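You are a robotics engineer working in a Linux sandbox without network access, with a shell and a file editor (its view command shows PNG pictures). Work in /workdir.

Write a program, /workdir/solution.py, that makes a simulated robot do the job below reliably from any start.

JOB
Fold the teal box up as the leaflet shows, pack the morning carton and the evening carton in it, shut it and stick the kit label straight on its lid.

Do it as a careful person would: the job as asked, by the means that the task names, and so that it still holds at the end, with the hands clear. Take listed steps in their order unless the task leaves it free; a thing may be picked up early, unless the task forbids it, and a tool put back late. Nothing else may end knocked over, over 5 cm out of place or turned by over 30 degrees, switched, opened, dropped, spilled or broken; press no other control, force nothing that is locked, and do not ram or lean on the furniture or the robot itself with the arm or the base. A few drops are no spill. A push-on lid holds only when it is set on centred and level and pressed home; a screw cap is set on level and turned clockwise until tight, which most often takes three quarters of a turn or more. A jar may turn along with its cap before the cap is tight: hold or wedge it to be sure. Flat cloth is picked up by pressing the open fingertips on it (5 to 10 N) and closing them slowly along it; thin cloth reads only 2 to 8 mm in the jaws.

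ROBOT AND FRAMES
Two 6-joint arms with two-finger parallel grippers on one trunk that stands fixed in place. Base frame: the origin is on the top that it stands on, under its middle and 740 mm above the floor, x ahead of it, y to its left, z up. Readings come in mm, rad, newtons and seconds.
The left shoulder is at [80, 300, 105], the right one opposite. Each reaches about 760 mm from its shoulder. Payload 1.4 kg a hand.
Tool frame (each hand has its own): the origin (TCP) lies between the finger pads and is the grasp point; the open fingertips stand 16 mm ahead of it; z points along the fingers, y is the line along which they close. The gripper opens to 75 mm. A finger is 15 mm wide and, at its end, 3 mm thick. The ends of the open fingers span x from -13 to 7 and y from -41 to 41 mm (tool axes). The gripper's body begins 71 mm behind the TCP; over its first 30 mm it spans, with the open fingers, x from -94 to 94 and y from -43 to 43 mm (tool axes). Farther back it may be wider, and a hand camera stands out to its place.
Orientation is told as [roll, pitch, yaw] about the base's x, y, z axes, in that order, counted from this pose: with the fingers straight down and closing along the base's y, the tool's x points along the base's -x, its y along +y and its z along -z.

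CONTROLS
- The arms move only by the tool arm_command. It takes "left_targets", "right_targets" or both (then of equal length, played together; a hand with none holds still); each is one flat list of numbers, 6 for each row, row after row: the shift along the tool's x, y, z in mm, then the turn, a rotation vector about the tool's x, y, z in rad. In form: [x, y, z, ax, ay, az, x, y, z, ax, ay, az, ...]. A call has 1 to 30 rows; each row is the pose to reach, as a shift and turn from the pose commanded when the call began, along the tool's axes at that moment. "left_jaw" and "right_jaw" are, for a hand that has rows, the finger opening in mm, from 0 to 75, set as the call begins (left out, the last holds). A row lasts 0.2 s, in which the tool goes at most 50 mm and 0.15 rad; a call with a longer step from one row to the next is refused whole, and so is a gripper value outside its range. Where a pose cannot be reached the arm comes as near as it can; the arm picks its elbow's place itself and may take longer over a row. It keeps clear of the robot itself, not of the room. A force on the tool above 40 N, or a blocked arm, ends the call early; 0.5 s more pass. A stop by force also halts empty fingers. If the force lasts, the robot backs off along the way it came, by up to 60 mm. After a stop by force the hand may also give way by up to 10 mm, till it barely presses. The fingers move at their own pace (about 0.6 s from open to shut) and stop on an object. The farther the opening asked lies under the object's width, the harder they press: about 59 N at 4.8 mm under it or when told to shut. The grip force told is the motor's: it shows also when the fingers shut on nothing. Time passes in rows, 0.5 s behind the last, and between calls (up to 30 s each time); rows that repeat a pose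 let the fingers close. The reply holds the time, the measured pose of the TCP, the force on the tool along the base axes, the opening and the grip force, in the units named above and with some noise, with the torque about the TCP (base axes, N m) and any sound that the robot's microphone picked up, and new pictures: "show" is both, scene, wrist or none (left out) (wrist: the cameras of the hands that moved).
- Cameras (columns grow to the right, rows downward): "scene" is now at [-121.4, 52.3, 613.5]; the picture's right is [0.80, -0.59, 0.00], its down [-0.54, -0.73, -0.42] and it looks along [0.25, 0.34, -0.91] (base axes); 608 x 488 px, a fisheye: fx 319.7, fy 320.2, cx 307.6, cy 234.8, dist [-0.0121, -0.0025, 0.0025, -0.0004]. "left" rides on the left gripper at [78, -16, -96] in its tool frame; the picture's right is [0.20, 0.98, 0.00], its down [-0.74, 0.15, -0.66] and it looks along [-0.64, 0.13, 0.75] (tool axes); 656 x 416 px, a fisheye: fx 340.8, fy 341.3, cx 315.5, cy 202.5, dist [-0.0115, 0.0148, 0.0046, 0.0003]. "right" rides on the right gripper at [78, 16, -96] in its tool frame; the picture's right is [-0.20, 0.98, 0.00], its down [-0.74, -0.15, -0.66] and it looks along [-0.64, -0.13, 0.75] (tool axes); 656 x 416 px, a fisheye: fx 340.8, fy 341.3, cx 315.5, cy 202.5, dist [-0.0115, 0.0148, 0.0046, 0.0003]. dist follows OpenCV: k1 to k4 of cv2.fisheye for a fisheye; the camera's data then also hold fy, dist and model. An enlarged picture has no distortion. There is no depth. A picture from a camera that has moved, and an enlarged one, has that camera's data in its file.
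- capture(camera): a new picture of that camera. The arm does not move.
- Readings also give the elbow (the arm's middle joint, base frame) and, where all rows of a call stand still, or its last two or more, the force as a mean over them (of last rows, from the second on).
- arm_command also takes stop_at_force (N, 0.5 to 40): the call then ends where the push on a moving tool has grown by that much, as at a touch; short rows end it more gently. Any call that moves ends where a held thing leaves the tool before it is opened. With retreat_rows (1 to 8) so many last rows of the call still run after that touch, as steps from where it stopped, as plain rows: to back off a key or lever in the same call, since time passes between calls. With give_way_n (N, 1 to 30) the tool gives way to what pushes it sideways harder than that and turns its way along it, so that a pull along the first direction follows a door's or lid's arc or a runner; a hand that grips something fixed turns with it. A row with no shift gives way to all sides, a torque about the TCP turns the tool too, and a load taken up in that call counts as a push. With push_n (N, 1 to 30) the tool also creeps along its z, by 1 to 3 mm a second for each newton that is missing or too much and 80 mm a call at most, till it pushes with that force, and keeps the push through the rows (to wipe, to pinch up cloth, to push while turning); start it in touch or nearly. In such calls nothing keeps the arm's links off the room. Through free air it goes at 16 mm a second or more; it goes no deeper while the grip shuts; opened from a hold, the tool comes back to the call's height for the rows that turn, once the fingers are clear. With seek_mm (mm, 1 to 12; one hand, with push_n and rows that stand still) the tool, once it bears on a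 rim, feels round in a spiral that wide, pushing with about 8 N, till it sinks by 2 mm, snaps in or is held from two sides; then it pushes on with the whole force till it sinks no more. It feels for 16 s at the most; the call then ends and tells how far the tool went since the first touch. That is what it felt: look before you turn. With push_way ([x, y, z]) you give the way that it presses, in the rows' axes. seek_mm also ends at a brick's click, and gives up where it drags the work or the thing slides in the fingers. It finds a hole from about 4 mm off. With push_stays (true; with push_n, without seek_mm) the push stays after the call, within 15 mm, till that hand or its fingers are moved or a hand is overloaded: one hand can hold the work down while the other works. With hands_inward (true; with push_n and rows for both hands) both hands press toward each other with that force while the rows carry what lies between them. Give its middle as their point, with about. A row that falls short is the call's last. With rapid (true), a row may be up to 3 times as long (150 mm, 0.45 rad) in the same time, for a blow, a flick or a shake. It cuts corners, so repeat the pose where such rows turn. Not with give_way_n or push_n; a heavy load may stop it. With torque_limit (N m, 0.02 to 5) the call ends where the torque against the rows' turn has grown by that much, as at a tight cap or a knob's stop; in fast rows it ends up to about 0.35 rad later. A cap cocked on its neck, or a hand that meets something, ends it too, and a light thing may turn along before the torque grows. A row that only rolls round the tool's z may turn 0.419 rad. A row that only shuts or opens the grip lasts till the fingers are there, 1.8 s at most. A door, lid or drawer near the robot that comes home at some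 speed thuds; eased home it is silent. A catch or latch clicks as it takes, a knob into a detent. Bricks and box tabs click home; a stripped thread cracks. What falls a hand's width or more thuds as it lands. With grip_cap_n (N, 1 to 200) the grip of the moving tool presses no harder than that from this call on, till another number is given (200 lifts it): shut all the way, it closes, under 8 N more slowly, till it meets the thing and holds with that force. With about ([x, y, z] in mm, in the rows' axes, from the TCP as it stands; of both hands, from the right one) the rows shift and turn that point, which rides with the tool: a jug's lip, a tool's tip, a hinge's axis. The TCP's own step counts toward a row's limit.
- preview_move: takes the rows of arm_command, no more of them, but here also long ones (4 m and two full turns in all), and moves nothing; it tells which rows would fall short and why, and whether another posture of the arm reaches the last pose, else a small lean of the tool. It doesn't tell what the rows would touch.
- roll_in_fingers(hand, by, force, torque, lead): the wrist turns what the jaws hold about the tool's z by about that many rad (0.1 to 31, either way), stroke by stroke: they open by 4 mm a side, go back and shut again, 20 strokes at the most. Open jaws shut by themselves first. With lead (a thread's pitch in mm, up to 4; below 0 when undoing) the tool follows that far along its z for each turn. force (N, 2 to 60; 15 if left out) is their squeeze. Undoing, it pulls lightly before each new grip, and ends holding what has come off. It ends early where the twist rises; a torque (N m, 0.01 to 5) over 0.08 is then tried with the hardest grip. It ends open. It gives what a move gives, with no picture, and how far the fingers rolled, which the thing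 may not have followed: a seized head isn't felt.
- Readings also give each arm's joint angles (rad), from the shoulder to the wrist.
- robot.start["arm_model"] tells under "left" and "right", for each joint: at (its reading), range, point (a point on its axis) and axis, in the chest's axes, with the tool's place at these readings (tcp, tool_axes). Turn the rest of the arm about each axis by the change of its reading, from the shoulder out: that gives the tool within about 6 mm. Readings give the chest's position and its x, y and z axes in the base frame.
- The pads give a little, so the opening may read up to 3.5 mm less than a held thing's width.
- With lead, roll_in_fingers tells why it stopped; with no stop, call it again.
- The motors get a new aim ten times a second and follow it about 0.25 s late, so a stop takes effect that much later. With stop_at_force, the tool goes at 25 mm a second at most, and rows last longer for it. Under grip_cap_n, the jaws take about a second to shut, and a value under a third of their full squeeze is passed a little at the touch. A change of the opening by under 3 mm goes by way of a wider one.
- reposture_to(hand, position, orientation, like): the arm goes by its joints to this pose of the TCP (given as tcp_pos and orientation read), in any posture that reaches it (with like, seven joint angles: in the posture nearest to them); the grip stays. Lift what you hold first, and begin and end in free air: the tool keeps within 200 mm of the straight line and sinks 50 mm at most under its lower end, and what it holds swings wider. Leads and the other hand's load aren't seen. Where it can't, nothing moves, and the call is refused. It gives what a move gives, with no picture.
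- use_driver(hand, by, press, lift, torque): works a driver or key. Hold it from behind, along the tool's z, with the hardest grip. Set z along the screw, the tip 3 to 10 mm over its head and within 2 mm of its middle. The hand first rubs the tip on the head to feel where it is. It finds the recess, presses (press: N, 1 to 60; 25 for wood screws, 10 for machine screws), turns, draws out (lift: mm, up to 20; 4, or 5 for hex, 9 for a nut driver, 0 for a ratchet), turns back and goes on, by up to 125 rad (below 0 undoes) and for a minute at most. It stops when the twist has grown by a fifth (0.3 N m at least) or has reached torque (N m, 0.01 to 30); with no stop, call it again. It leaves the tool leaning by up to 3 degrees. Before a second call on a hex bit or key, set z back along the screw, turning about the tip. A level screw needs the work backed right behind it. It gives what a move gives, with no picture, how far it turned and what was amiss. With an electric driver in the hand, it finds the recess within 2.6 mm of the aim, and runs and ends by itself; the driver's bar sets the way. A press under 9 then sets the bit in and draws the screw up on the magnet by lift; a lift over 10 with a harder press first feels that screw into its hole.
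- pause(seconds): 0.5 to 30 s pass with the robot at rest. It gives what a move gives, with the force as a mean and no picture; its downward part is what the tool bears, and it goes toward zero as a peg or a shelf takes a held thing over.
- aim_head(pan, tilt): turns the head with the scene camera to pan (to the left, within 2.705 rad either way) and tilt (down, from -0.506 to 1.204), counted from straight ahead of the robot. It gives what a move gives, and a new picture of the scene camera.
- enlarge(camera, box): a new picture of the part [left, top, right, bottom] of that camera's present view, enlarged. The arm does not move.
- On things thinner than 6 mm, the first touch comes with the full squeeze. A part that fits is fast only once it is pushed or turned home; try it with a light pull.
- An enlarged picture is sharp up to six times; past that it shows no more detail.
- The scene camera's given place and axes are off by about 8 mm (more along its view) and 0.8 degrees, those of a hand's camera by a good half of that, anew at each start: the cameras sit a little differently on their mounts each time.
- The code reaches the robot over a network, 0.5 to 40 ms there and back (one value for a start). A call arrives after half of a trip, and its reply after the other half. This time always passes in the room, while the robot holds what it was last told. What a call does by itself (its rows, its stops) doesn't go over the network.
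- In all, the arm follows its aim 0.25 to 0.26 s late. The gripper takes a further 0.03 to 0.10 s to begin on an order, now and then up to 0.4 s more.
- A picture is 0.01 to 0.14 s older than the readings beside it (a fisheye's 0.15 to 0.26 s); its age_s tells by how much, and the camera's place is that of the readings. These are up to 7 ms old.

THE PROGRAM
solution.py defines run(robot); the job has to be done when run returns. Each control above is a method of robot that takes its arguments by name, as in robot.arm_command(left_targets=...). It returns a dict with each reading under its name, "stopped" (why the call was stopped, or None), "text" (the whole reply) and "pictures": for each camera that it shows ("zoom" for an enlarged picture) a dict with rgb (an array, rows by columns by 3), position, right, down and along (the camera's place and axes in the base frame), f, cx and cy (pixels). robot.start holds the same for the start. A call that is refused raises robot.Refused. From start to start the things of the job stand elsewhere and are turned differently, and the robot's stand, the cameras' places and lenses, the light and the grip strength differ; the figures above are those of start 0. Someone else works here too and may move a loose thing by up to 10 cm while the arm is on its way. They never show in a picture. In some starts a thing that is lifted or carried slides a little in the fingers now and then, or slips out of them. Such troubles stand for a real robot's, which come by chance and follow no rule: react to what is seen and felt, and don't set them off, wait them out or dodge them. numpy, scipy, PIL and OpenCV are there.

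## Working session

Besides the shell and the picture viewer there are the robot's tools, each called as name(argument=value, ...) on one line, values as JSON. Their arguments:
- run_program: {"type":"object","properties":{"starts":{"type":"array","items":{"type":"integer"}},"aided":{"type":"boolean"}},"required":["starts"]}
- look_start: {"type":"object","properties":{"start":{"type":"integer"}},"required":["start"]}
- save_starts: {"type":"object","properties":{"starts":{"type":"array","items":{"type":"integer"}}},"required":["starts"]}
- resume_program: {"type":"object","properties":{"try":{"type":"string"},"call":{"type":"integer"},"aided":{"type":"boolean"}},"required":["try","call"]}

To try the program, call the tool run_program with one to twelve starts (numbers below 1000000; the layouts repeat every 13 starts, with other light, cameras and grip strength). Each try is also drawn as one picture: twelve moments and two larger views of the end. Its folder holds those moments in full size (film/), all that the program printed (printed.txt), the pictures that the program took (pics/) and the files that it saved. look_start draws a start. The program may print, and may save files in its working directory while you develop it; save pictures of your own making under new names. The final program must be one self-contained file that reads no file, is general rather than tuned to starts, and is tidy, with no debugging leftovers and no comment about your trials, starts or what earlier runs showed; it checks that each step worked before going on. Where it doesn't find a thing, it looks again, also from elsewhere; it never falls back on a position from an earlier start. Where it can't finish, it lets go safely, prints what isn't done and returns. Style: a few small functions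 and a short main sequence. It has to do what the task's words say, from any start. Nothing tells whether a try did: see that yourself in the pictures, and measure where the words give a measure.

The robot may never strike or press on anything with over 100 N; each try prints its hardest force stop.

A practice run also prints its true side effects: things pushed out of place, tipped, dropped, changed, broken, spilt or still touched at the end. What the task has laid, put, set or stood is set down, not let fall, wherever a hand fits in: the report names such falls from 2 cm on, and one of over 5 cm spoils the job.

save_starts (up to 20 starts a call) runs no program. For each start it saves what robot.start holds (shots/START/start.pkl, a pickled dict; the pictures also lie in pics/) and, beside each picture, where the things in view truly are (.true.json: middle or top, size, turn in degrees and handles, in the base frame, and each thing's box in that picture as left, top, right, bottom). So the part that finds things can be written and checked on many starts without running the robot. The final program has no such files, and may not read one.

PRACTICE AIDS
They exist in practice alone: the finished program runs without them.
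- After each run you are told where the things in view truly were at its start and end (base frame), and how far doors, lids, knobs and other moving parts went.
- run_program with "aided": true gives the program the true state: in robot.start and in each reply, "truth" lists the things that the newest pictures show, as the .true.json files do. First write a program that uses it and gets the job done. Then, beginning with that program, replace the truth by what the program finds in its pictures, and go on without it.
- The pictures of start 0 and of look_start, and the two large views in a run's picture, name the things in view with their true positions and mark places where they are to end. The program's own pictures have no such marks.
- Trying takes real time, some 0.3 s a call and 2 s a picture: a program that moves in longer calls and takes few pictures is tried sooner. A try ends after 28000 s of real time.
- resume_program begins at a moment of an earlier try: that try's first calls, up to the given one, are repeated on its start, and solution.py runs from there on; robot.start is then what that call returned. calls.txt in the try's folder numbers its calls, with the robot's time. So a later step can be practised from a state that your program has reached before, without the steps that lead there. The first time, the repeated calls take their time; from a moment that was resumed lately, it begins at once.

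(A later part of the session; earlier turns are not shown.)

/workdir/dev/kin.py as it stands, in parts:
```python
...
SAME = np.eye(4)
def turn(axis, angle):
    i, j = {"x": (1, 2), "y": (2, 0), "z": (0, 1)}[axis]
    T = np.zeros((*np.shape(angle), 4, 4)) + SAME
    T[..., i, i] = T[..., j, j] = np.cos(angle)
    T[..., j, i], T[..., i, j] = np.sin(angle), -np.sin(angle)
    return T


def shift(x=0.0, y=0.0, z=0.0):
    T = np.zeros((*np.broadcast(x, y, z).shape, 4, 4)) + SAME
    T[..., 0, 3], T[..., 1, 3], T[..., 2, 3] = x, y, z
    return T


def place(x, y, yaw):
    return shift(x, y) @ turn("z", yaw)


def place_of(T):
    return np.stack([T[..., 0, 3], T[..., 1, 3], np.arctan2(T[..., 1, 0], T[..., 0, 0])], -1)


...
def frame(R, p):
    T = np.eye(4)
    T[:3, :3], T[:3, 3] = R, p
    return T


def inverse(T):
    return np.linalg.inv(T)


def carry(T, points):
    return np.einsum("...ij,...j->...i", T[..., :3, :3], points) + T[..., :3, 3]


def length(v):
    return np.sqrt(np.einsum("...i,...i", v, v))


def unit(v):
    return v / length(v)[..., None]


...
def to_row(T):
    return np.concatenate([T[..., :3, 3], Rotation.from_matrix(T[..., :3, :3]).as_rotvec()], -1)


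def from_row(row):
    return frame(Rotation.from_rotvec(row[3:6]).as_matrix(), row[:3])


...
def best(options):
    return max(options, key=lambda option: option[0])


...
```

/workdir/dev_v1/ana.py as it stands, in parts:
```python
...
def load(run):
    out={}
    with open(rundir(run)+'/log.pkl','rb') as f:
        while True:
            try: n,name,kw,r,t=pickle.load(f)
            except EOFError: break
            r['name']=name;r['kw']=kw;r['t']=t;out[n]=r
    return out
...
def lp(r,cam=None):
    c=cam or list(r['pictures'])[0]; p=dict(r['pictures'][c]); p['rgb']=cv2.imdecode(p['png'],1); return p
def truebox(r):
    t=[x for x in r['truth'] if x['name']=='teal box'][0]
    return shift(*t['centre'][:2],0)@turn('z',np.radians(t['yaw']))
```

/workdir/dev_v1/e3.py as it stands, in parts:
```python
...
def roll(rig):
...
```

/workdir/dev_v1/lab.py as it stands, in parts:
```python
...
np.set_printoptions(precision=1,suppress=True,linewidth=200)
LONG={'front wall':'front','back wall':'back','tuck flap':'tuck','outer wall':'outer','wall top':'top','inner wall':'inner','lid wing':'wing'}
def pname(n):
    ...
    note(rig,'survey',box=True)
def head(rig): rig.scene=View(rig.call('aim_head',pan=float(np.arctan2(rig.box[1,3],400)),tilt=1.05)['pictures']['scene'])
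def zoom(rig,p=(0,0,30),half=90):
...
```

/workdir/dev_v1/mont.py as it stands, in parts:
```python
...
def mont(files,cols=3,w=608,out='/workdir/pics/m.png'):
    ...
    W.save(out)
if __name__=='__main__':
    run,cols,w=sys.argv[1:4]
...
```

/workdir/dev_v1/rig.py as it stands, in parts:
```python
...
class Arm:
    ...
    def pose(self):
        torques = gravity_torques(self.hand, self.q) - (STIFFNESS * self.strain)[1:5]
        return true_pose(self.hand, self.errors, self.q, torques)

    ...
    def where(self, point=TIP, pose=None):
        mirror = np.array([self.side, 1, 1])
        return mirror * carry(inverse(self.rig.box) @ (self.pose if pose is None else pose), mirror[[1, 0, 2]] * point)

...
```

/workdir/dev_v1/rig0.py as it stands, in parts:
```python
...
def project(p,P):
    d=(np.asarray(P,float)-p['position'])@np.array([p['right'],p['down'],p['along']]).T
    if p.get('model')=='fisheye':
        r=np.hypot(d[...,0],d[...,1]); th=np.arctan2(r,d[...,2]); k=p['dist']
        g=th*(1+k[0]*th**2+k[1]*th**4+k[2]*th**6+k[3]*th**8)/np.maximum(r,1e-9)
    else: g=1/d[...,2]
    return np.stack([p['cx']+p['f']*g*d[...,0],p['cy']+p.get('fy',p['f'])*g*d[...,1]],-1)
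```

View /workdir/pics/m.png

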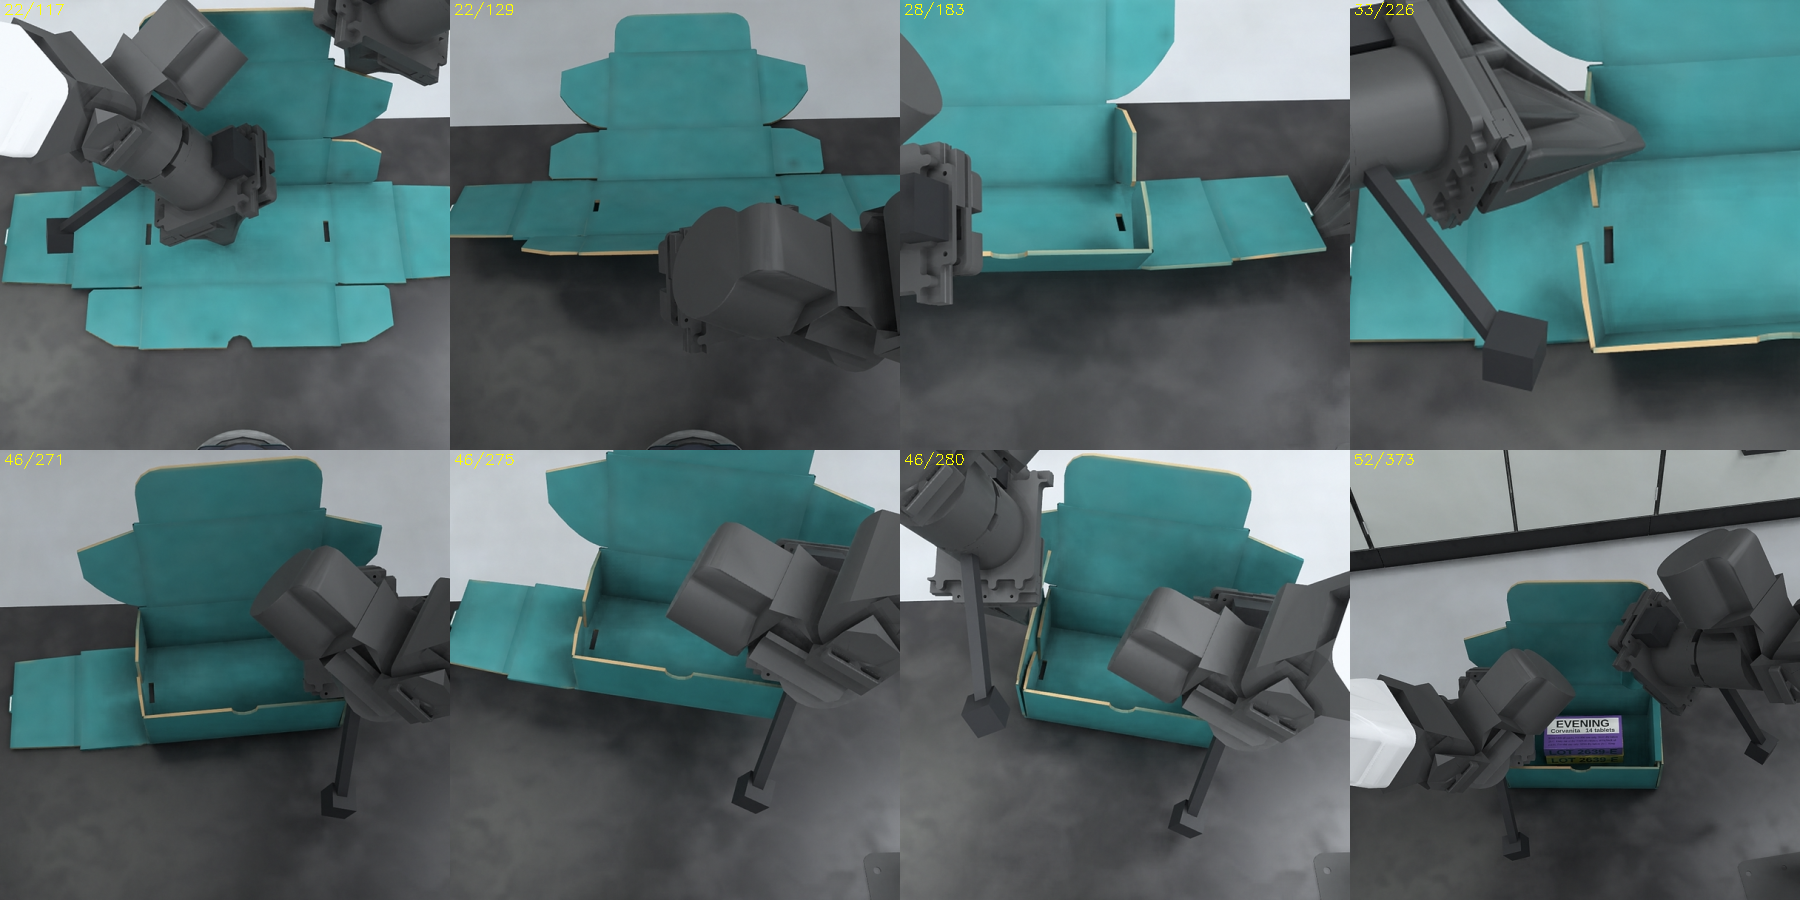

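```bash
cd /workdir/dev; cat > box.py <<'E'
from kin import *

# ---- The box: its x points to its right side, its y to the lid; folds are angles in degrees ----

CARD = 3.0
# Panels of the flat blank: parent, direction from the crease, distance of the crease, corners counter-clockwise.
# The middle panels give their right half alone.
MIDDLE_PANELS = {
    "base": (None, (0, 1), 0, [(88.2, -51.5), (88.2, 51.5)]),
    "front": ("base", (0, -1), 51.5, [(85, -110.3), (85, -51.5)]),
    "back": ("base", (0, 1), 51.5, [(85, 51.5), (85, 110.5)]),
    "lid": ("back", (0, 1), 110.5, [(76.6, 110.5), (76.6, 210)]),
    "tuck": ("lid", (0, 1), 210, [(72.8, 210), (72.8, 242.5), (71.2, 250), (66.8, 256.4), (60.4, 260.7), (52.8, 262.3)]),
}
SIDE_PANELS = {
    "outer": ("base", 88.2, [(88.2, -53), (147.3, -53), (147.3, 53), (88.2, 53)]),
    "top": ("outer", 147.3, [(147.3, -49), (154.1, -48.6), (154.1, 48.6), (147.3, 49)]),
    "inner": ("top", 154.1, [(154.1, -48.6), (210.5, -45.7), (210.5, 45.7), (154.1, 48.6)]),
    "front ear": ("front", 85, [(85, -108), (107, -106.7), (131.1, -92.5), (131.1, -58.5), (127.5, -54.8), (85, -54.8)]),
    "back ear": ("back", 85, [(85, 54.8), (127.5, 54.8), (131.1, 58.5), (131.1, 92.5), (107, 106.7), (85, 108)]),
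    "wing": ("lid", 76.6, [(76.6, 112.5), (84, 113.3), (92, 117), (102, 124), (111, 133), (120, 144), (127, 155.3),
                           (127, 186), (76.6, 203.5)]),
}


def list_panels():
    panels = {name: (parent, way, at, half + [(-x, y) for x, y in half[::-1]])
              for name, (parent, way, at, half) in MIDDLE_PANELS.items()}
    for side, s in (("right", 1), ("left", -1)):
        for name, (parent, at, corners) in SIDE_PANELS.items():
            parent = f"{side} {parent}" if parent in SIDE_PANELS else parent
            panels[f"{side} {name}"] = (parent, (s, 0), at, [(s * x, y) for x, y in corners[::s]])
    return panels


def list_rims(step=5.0):
    """Points along all panels' edges: the panel's number, the point and the edge's direction, which corners lack."""
    rims = []
    for number, (*_, corners) in enumerate(PANELS.values()):
        ring = np.c_[corners, np.zeros(len(corners))]
        for a, b in zip(ring, np.roll(ring, -1, 0)):
            n = max(1, int(length(b - a) / step))
            rims += [(number, a + t * (b - a), unit(b - a) * (t > 0)) for t in np.r_[0, (np.arange(n) + 0.5) / n]]
    return [np.array(column) for column in zip(*rims)]


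def draw_blank():
    numbers = np.full((600, 600), 255, np.uint8)
    for number, (*_, corners) in enumerate(PANELS.values()):
        cv2.fillConvexPoly(numbers, np.round(corners).astype(np.int32) + 300, number)
    return numbers


PANELS = list_panels()
BLANK = draw_blank()
RIM_PANEL, RIM_POINT, RIM_WAY = list_rims()
RIM_CORNER = ~RIM_WAY.any(1)
CREASES = np.array([shift(dx * at, dy * at, CARD / 2) @ turn("z", np.arctan2(-dx, dy)) for _, (dx, dy), at, _ in PANELS.values()])


def panel_at(points):
    x, y, _ = np.moveaxis(np.clip(np.round(points) + 300, 0, 599).astype(int), -1, 0)
    return BLANK[y, x]


def panel_frames(folds):
    """Where each panel's flat coordinates have gone."""
    frames, bends = {}, CREASES @ turn("x", np.radians([folds.get(name, 0) for name in PANELS])) @ inverse(CREASES)
    for name, bend in zip(PANELS, bends):
        frames[name] = frames.get(PANELS[name][0], SAME) @ bend
    return frames


def folded(folds, panels=RIM_PANEL, points=RIM_POINT):
    return carry(np.array(list(panel_frames(folds).values()))[panels], points)
E
cat > see.py <<'E'
from box import *

# ---- Pictures ----

TEAL, YELLOW, PURPLE, WHITE = range(4)


def patch(left, right, low, high):
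    return [(left, low), (right, low), (right, high), (left, high)]


# What the things look like from above: coloured polygons, of which the later ones cover the earlier.
PATTERNS = {
    "blank": [(TEAL, corners) for *_, corners in PANELS.values()],
    "morning": [(YELLOW, patch(-46, 46, -22.5, 22.5)), (WHITE, patch(-43, 43, -2, 19.5))],
    "evening": [(PURPLE, patch(-46, 46, -22.5, 22.5)), (WHITE, patch(-43, 43, -2, 19.5))],
    "label": [(WHITE, patch(-30, 30, -42.5, 42.5)), (YELLOW, patch(-30, 30, 29, 42.5))],
}
TIP_MARKS = np.array([[5.7, 38.3, 15.0], [5.7, -38.3, 15.0]])


class View:
    """A picture with its lens and its camera's pose, and the balls that may stand in the way."""

    def __init__(self, picture, error=SAME, screens=np.zeros((0, 4))):
        self.lens, self.rgb, self.screens = picture, picture["rgb"], screens
        axes = np.transpose([picture["right"], picture["down"], picture["along"]])
        self.pose = frame(Rotation.from_matrix(axes).as_matrix(), picture["position"]) @ error
        self.red, self.green, self.blue = cv2.split(cv2.GaussianBlur(self.rgb.astype(np.float32), (0, 0), 0.7))
        self.teal = np.minimum(self.green, self.blue + 10) - self.red

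    @cached_property
    def colours(self):
        """How surely each pixel is teal, yellow, purple and white."""
        r, g, b = self.red, self.green, self.blue
        top, low = np.maximum(np.maximum(r, g), b) + 15, np.minimum(np.minimum(r, g), b)
        tints = [self.teal / top / 0.5, (np.minimum(r, g) - b) / top / 0.7, np.minimum(2.5 * (r - g), b - g) / top / 0.4]
        tints = np.clip(3 * np.dstack(tints) - 1, 0, 1)
        return np.dstack([tints, np.clip(3 * low / np.percentile(low, 99.7) - 1.2, 0, 1) * (1 - tints.max(2))]).astype(np.float32)

    def pixels(self, points, pose=None):
        d = carry(inverse(self.pose if pose is None else pose), points)
        if self.lens.get("model") == "fisheye":
            aside = np.maximum(length(d[..., :2]), 1e-9)
            angle = np.arctan2(aside, d[..., 2])
            scale = angle * np.polyval([*self.lens["dist"][::-1], 1], angle**2) / aside
        else:
            scale = 1 / np.maximum(d[..., 2], 1e-6)
        focus = [self.lens["f"], self.lens.get("fy", self.lens["f"])]
        return d[..., :2] * scale[..., None] * focus + [self.lens["cx"], self.lens["cy"]]

    def plan(self, image, plane, xs, ys):
        """The image as it lies in the xy plane of a frame, rows along ys."""
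        uv = self.pixels(carry(plane, np.stack(np.meshgrid(xs, ys, [0]), -1)[:, :, 0])).astype(np.float32)
        return cv2.remap(image, uv[..., 0], uv[..., 1], cv2.INTER_LINEAR)

    def screened(self, points):
        rays, middles = points - self.pose[:3, 3], self.screens[:, :3] - self.pose[:3, 3]
        along = unit(rays) @ middles.T
        return ((length(middles) ** 2 - along**2 < self.screens[:, 3] ** 2) & (along < length(rays)[..., None] + 20)).any(-1)


def sample(image, uv, outside=np.nan):
    return map_coordinates(image, [uv[..., 1], uv[..., 0]], order=1, cval=outside)


def match(view, name, guess, span, angles, cell):
    """How well a thing's pattern fits, 1 at best, and where: in the plane of a guess and within a span of it."""
    used = sorted({colour for colour, _ in PATTERNS[name]})
    n, m = int((max(length(np.array(corners)).max() for _, corners in PATTERNS[name]) + 15) / cell), int(span / cell)
    steps = np.arange(-n - m, n + m + 1) * cell
    seen, found = view.plan(np.ascontiguousarray(view.colours[..., used]), guess, steps, steps), []
    for turned in turn("z", np.radians(angles)):
        filled = np.zeros((2 * n + 1, 2 * n + 1, len(used)), np.float32)
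        for colour, corners in PATTERNS[name]:
            corners = 16 * (corners @ turned[:2, :2].T / cell + n)
            cv2.fillConvexPoly(filled, corners.astype(np.int32), [float(colour == c) for c in used], shift=4)
        filled = filled.squeeze()
        rim = cv2.GaussianBlur(filled, (0, 0), 0.7) - cv2.GaussianBlur(filled, (0, 0), 5)
        _, score, _, (i, j) = cv2.minMaxLoc(cv2.matchTemplate(seen, rim / (rim * filled).sum(), cv2.TM_CCORR))
        found.append((score, guess @ shift((i - m) * cell, (j - m) * cell) @ turned))
    return best(found)


def cover(view, camera, folds, shrink=1):
    """The pixels that the box covers for a camera given in its frame."""
    covered = np.zeros(np.array(view.red.shape) // shrink, np.float32)
    for face in (0, CARD):
        uv = view.pixels(folded(folds, RIM_PANEL[RIM_CORNER], RIM_POINT[RIM_CORNER] + face * Z), camera)
        uv = (16 * np.clip(uv + 0.5, -9999, 9999) / shrink - 8).astype(np.int32)
        for corners in np.split(uv, np.flatnonzero(np.diff(RIM_PANEL[RIM_CORNER])) + 1):
            cv2.fillConvexPoly(covered, corners, 1, shift=4)
    return covered


def visible_edges(view, camera, folds):
    """The rim points on the box's outline and on its pale cut edges: panel, point, pixel, way outward, whether cut."""
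    unfold = inverse(np.array(list(panel_frames(folds).values())))
    eyes, outward = carry(unfold, camera[:3, 3]), np.cross(RIM_WAY, Z)
    facing = (unit(eyes[RIM_PANEL] - RIM_POINT) * outward).sum(1)
    cut = (facing > 0.6) & (panel_at(RIM_POINT + 1.5 * outward) == 255)
    points = RIM_POINT + np.outer(np.where(cut, 0.5, eyes[RIM_PANEL, 2] > 0), CARD * Z)
    spots = folded(folds, RIM_PANEL, points)
    uv = view.pixels(spots, camera)
    out = unit((view.pixels(folded(folds, RIM_PANEL, points + RIM_WAY), camera) - uv + 1e-9) @ [[0, 1], [-1, 0]])
    covered = cover(view, camera, folds)
    ahead, behind = (sum(sample(covered, uv + s * d * out) for d in (4, 7)) for s in (1, -1))
    flat = carry(unfold[:, None], spots) - eyes[:, None]
    share = (CARD / 2 - eyes[:, None, 2]) / (flat[..., 2] + 1e-9)
    hidden = (panel_at(eyes[:, None] + share[..., None] * flat) == np.arange(len(PANELS))[:, None]) & (share < 0.995)
    keep = (cut | (np.abs(ahead - behind) > 1.8)) & ~hidden.any(0) & ~RIM_CORNER
    keep &= ~view.screened(carry(view.pose @ inverse(camera), spots))
    return [column[keep] for column in (RIM_PANEL, points, uv, out * np.where(ahead > behind, -1, 1)[:, None], cut)]


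def find_edges(view, camera, folds, reach):
    """Those visible edges that the picture shows within reach, and the share of all that they make."""
    panels, points, uv, out, cut = visible_edges(view, camera, folds)
    steps = np.arange(-reach - 6, reach + 6.01, 0.5)
    line = uv[:, None] + steps[:, None] * out[:, None]
    teal, red, warm = (sample(image, line) for image in (view.teal, view.red, 2 * view.red - 1.7 * view.blue))
    drop = (teal[:, 4:-12] - teal[:, 12:-4]) / np.maximum(np.nanmax(teal, 1, initial=0), 30)[:, None]
    ridge = (warm[:, 8:-8] - np.maximum(warm[:, :-16], warm[:, 16:])) / (red[:, 8:-8] + 20) * 1.5
    strength, steps = np.nan_to_num(np.where(cut[:, None], ridge, drop)), steps[8:-8]
    peak = (strength - 0.2 * np.abs(steps) / reach - (np.abs(steps) > reach)).argmax(1)[:, None]
    height = np.take_along_axis(strength, peak, 1)
    weight = np.clip(strength - 0.6 * height, 0, None) * (np.abs(steps - steps[peak]) <= 2) + 1e-12
    found, uv = height[:, 0] > 0.4, uv + (weight @ steps / weight.sum(1))[:, None] * out
    return [column[found] for column in (panels, points, uv, out)], found.sum() / max(len(found), 30)


def edge_misses(view, camera, folds, edges):
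    panels, points, uv, out = edges
    return ((view.pixels(folded(folds, panels, points), camera) - uv) * out).sum(1)


def sight_blank(view, guess):
    """The camera's pose in the flat blank's frame with a weight matrix for its errors, or None."""
    blank = match(view, "blank", guess @ shift(z=CARD), 60, range(-8, 9, 2), 2.5)[1] @ shift(z=-CARD)
    camera = inverse(blank) @ view.pose

    def misses(row):
        return np.r_[edge_misses(view, camera @ from_row(row), {}, edges), 0.03 * row[:3], 6 * row[3:]]

    for reach in (20, 14, 8, 4, 3):
        edges, _ = find_edges(view, camera, {}, reach)
        if len(edges[0]) < 50:
            return None
        fit = least_squares(misses, np.zeros(6), loss="cauchy", f_scale=reach / 6, x_scale=[1] * 3 + [0.004] * 3)
        camera = camera @ from_row(fit.x)
    good = np.abs(fit.fun[:-6]) < 1.0
    if good.sum() < 50 or good.mean() < 0.7:
        return None
    J = np.array([(misses(d) - misses(-d))[:-6][good] / (2 * d.sum()) for d in np.diag([0.1] * 3 + [5e-4] * 3)])
    return camera, np.linalg.cholesky(J @ J.T / good.sum() + 1e-9 * np.eye(6)).T


def overlap(view, box):
    """A function that tells how well the box at a place and with given folds agrees with the view's teal."""
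    teal = cv2.resize(view.colours[..., TEAL], None, fx=0.25, fy=0.25, interpolation=cv2.INTER_AREA)
    free = np.ones_like(teal)
    for *middle, radius in view.screens:
        u, v = view.pixels([middle, middle + radius * view.pose[:3, 0]]) / 4
        cv2.circle(free, np.clip(u, -9999, 9999).astype(int).tolist(), int(min(length(v - u), 999)), 0.2, -1)
    worth = teal - free * (1 - teal)
    return lambda B, folds: (worth * cover(view, inverse(B) @ view.pose, folds, 4)).sum()


def rough_fit(view, box, folds, ranges):
    """The box's place near a guess and its folds within their ranges, by the area that they cover."""
    agreement = overlap(view, box)
    for size in (1, 0.5):
        for name, (low, high) in ranges.items():
            angles = np.r_[folds.get(name, 0), np.arange(low, high + 1, 5)]
            folds = best((agreement(box, {**folds, name: a}) - 0.5 * abs(a - angles[0]), {**folds, name: a}) for a in angles)[1]
        for step in np.diag([6, 6, 0.04]) * size:
            box = best((agreement(box @ place(*n * step), folds) - abs(n), box @ place(*n * step)) for n in range(-4, 5))[1]
    return box, folds


def fit_box(view, box, folds, ranges):
    """The box's place and folds in a view, and the share of its visible edges that bear them out."""
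    box, folds = rough_fit(view, box, folds, ranges)
    spreads = [6 if name in ranges else 2 if folds.get(name) else 1 for name in list(PANELS)[1:]]

    def unpack(v):
        return box @ place(*v[:3] * [10, 10, 0.07]), {n: folds.get(n, 0) + d for n, d in zip(list(PANELS)[1:], v[3:] * spreads)}

    def misses(v):
        B, angles = unpack(v)
        off = edge_misses(view, inverse(B) @ view.pose, angles, edges) / (0.2 * reach)
        return np.r_[2 * v, off / (1 + off**2) ** 0.35]

    v = np.zeros(3 + len(spreads))
    for reach in (14, 8, 4, 2.5):
        B, angles = unpack(v)
        edges, share = find_edges(view, inverse(B) @ view.pose, angles, reach)
        v = least_squares(misses, v, method="lm", ftol=1e-2).x
    return *unpack(v), share


def sight_fingertips(views, camera):
    """Pixels of the two open fingertips, which alone stay dark in all of a hand's views."""
    bright, tips = np.sort([view.rgb[..., 1] for view in views], 0)[-2].astype(np.float32), []
    for mark in TIP_MARKS:
        tip, root = views[0].pixels([mark, mark + [-4, 3 * np.sign(mark[1]), -35]], camera)
        u, v = np.round(tip).astype(int)
        about = cv2.resize(bright[v - 45:v + 75, u - 60:u + 60], None, fx=4, fy=4, interpolation=cv2.INTER_CUBIC)
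        dark = about < (np.percentile(about, 5) + np.percentile(about[:100], 30)) / 2
        _, labels, stats, _ = cv2.connectedComponentsWithStats(dark.astype(np.uint8))
        rows, columns = np.nonzero(labels == 1 + stats[1:, cv2.CC_STAT_AREA].argmax())
        spots = (np.c_[columns, rows] - 1.5) / 4 + [u - 60, v - 45]
        ahead = spots @ unit(tip - root)
        tips.append(spots[ahead > ahead.max() - 1.5].mean(0))
    return np.array(tips)
E
cat > v1.py <<'E'
from see import *
from ana import load,lp,truebox,mont
import time,sys
np.set_printoptions(precision=1,suppress=True,linewidth=200)
LONG={'front wall':'front','back wall':'back','tuck flap':'tuck','outer wall':'outer','wall top':'top','inner wall':'inner','lid wing':'wing'}
def pname(n):
    n=n.replace('teal box ','')
    for a,b in LONG.items(): n=n.replace(a,b)
    return n
def angles(r): return {pname(t['name']):t['now'] for t in r.get('truth',[]) if 'now' in t and t['name'].startswith('teal')}
def overlay(v,B,F,reach=2.5,w=450):
    im=v.rgb.copy();C=inverse(B)@v.pose
    for u in visible_edges(v,C,F)[2]: cv2.circle(im,(int(u[0]*16),int(u[1]*16)),20,(255,0,0),-1,8,4)
    for u in find_edges(v,C,F,reach)[0][2]: cv2.circle(im,(int(u[0]*16),int(u[1]*16)),20,(255,255,0),-1,8,4)
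    return cv2.resize(im,(w,w*im.shape[0]//im.shape[1]),interpolation=cv2.INTER_AREA)
if __name__=='__main__':
    L=load('17_10');E=[]
    for n in L:
        if L[n]['name']=='aim_head':
            v=View(lp(L[n]));B=truebox(L[n]);s=sight_blank(v,B)
            if s: E.append(to_row(inverse(v.pose)@B@s[0]));print(n,E[-1]*[1,1,1,1e3,1e3,1e3])
    err=from_row(E[-1]);F={};ims=[];r=np.random.default_rng(0)
    for run,upto in ((22,135),(27,148),(28,179),(33,220),(34,240),(45,263),(46,282),(50,318),(51,336),(52,406),(57,450),(58,466)):
        L=load(run)
        for n in L:
            if n>upto: break
            F.update(angles(L[n]))
            try: B=truebox(L[n])
            except: pass
            if L[n]['name']=='enlarge':
                v=View(lp(L[n]),err);t=time.time();G={k:a+r.normal(0,4)*(abs(a)>10) for k,a in F.items()};G['back']+=r.normal(0,8)
                B2,F2,q=fit_box(v,B@place(*r.normal(0,1,3)*[6,6,.04]),G,{'back':(0,100)})
                print(run,n,f'{time.time()-t:.2f}s q{q:.2f}',place_of(inverse(B)@B2)*[1,1,57.3],{k:round(F2[k]-a) for k,a in F.items() if abs(F2[k]-a)>3})
                ims.append(overlay(v,B2,F2));cv2.putText(ims[-1],f'{run}/{n}',(3,14),0,.5,(255,255,0))
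    mont(ims[-12:],4,450)
E
python3 v1.py
```

```text
5 [-4.7 10.1  7.1  1.  -9.8 19.3]
76 [ -4.9  10.6   7.1   0.2 -10.2  18.2]
82 [-7.3 10.2  6.2  0.4 -6.  17.9]
88 [  0.2   8.5   5.5  -1.7 -16.4   6.3]
94 [-7.3  6.   4.7 -5.2 -6.8 18.9]
99 [-9.4 13.2  7.5  3.4 -3.5 14.3]
106 [-5.3 12.8  8.1  3.4 -9.5  6.3]
111 [ -4.9  13.6   8.6   4.5 -10.9   8.8]
22 117 0.13s q0.73 [ 0.9 -1.4 -0.1] {}
22 126 0.12s q0.08 [-4.3 36.   0.1] {'back': 66}
22 129 0.12s q0.12 [-3.6 31.4 -0.9] {'back': -35}
22 131 0.12s q0.44 [-27.2  -0.9   0.3] {'back': -30}
34 240 0.11s q0.35 [ 1.4 -1.  -0.1] {'right back ear': -5}
46 271 0.13s q0.77 [ 1.9 -0.8  0.4] {'right back ear': 3, 'right outer': -5}
46 275 0.12s q0.47 [-29.6  29.8  -0.6] {'right inner': 3, 'left back ear': -6, 'back': -29, 'right front ear': 5}
46 280 0.13s q0.51 [ 9.8 -0.3 -0.2] {'left back ear': -8, 'back': -77, 'left front ear': -3}
51 333 0.13s q0.86 [ 1.5 -0.7  0. ] {'right back ear': 7, 'left front ear': 4}
52 351 0.14s q0.89 [-0.3 -0.6 -0.1] {'left inner': -4, 'left front ear': 4}
52 363 0.12s q0.91 [ 1.6 -0.7  0.1] {'right top': -6, 'left top': 3, 'right back ear': 3, 'left front ear': -3}
52 373 0.11s q0.36 [-3.2  0.   5.3] {'left inner': -8, 'right outer': 4, 'left back ear': 4, 'back': -79, 'left front ear': 5, 'right front ear': 6}
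52 391 0.11s q0.41 [-0.3 -2.4 -2. ] {'right inner': 5, 'right top': 3, 'right back ear': 7, 'left outer': 10, 'left wing': -5, 'left front ear': 4, 'right front ear': -4}
52 399 0.13s q0.49 [-1.1 -1.3  0.3] {'right top': -4, 'right outer': 3, 'right wing': -5, 'left wing': -3, 'front': 14, 'left front ear': -3, 'right front ear': -5, 'tuck': -4}
52 406 0.12s q0.63 [ 1.4 -0.6  0.6] {'right back ear': -12, 'left back ear': -4, 'right front ear': 3}
57 412 0.12s q0.40 [ 3.4 -1.1  0.6] {'right inner': 5, 'left top': -15, 'back': 6, 'left front ear': 5, 'right front ear': -4, 'tuck': 4}
57 429 0.12s q0.56 [-0.3 -1.8  0.2] {'right top': -4, 'right back ear': 4}
57 438 0.14s q0.81 [-0.6 -0.4  0. ] {'right inner': -4, 'right top': 6, 'right wing': 7, 'right front ear': -4}
57 447 0.12s q0.44 [-3.9 -0.7 -0.1] {'right inner': -6, 'left inner': 8, 'right top': 4, 'right back ear': -3, 'right outer': -5, 'right wing': -3, 'left wing': 3, 'right front ear': 6, 'tuck': -4}
58 465 0.12s q0.92 [ 1.7 -1.   0.3] {'right inner': -4, 'left inner': -6, 'right top': -3, 'right back ear': -3, 'left back ear': -4, 'right wing': -4}
```

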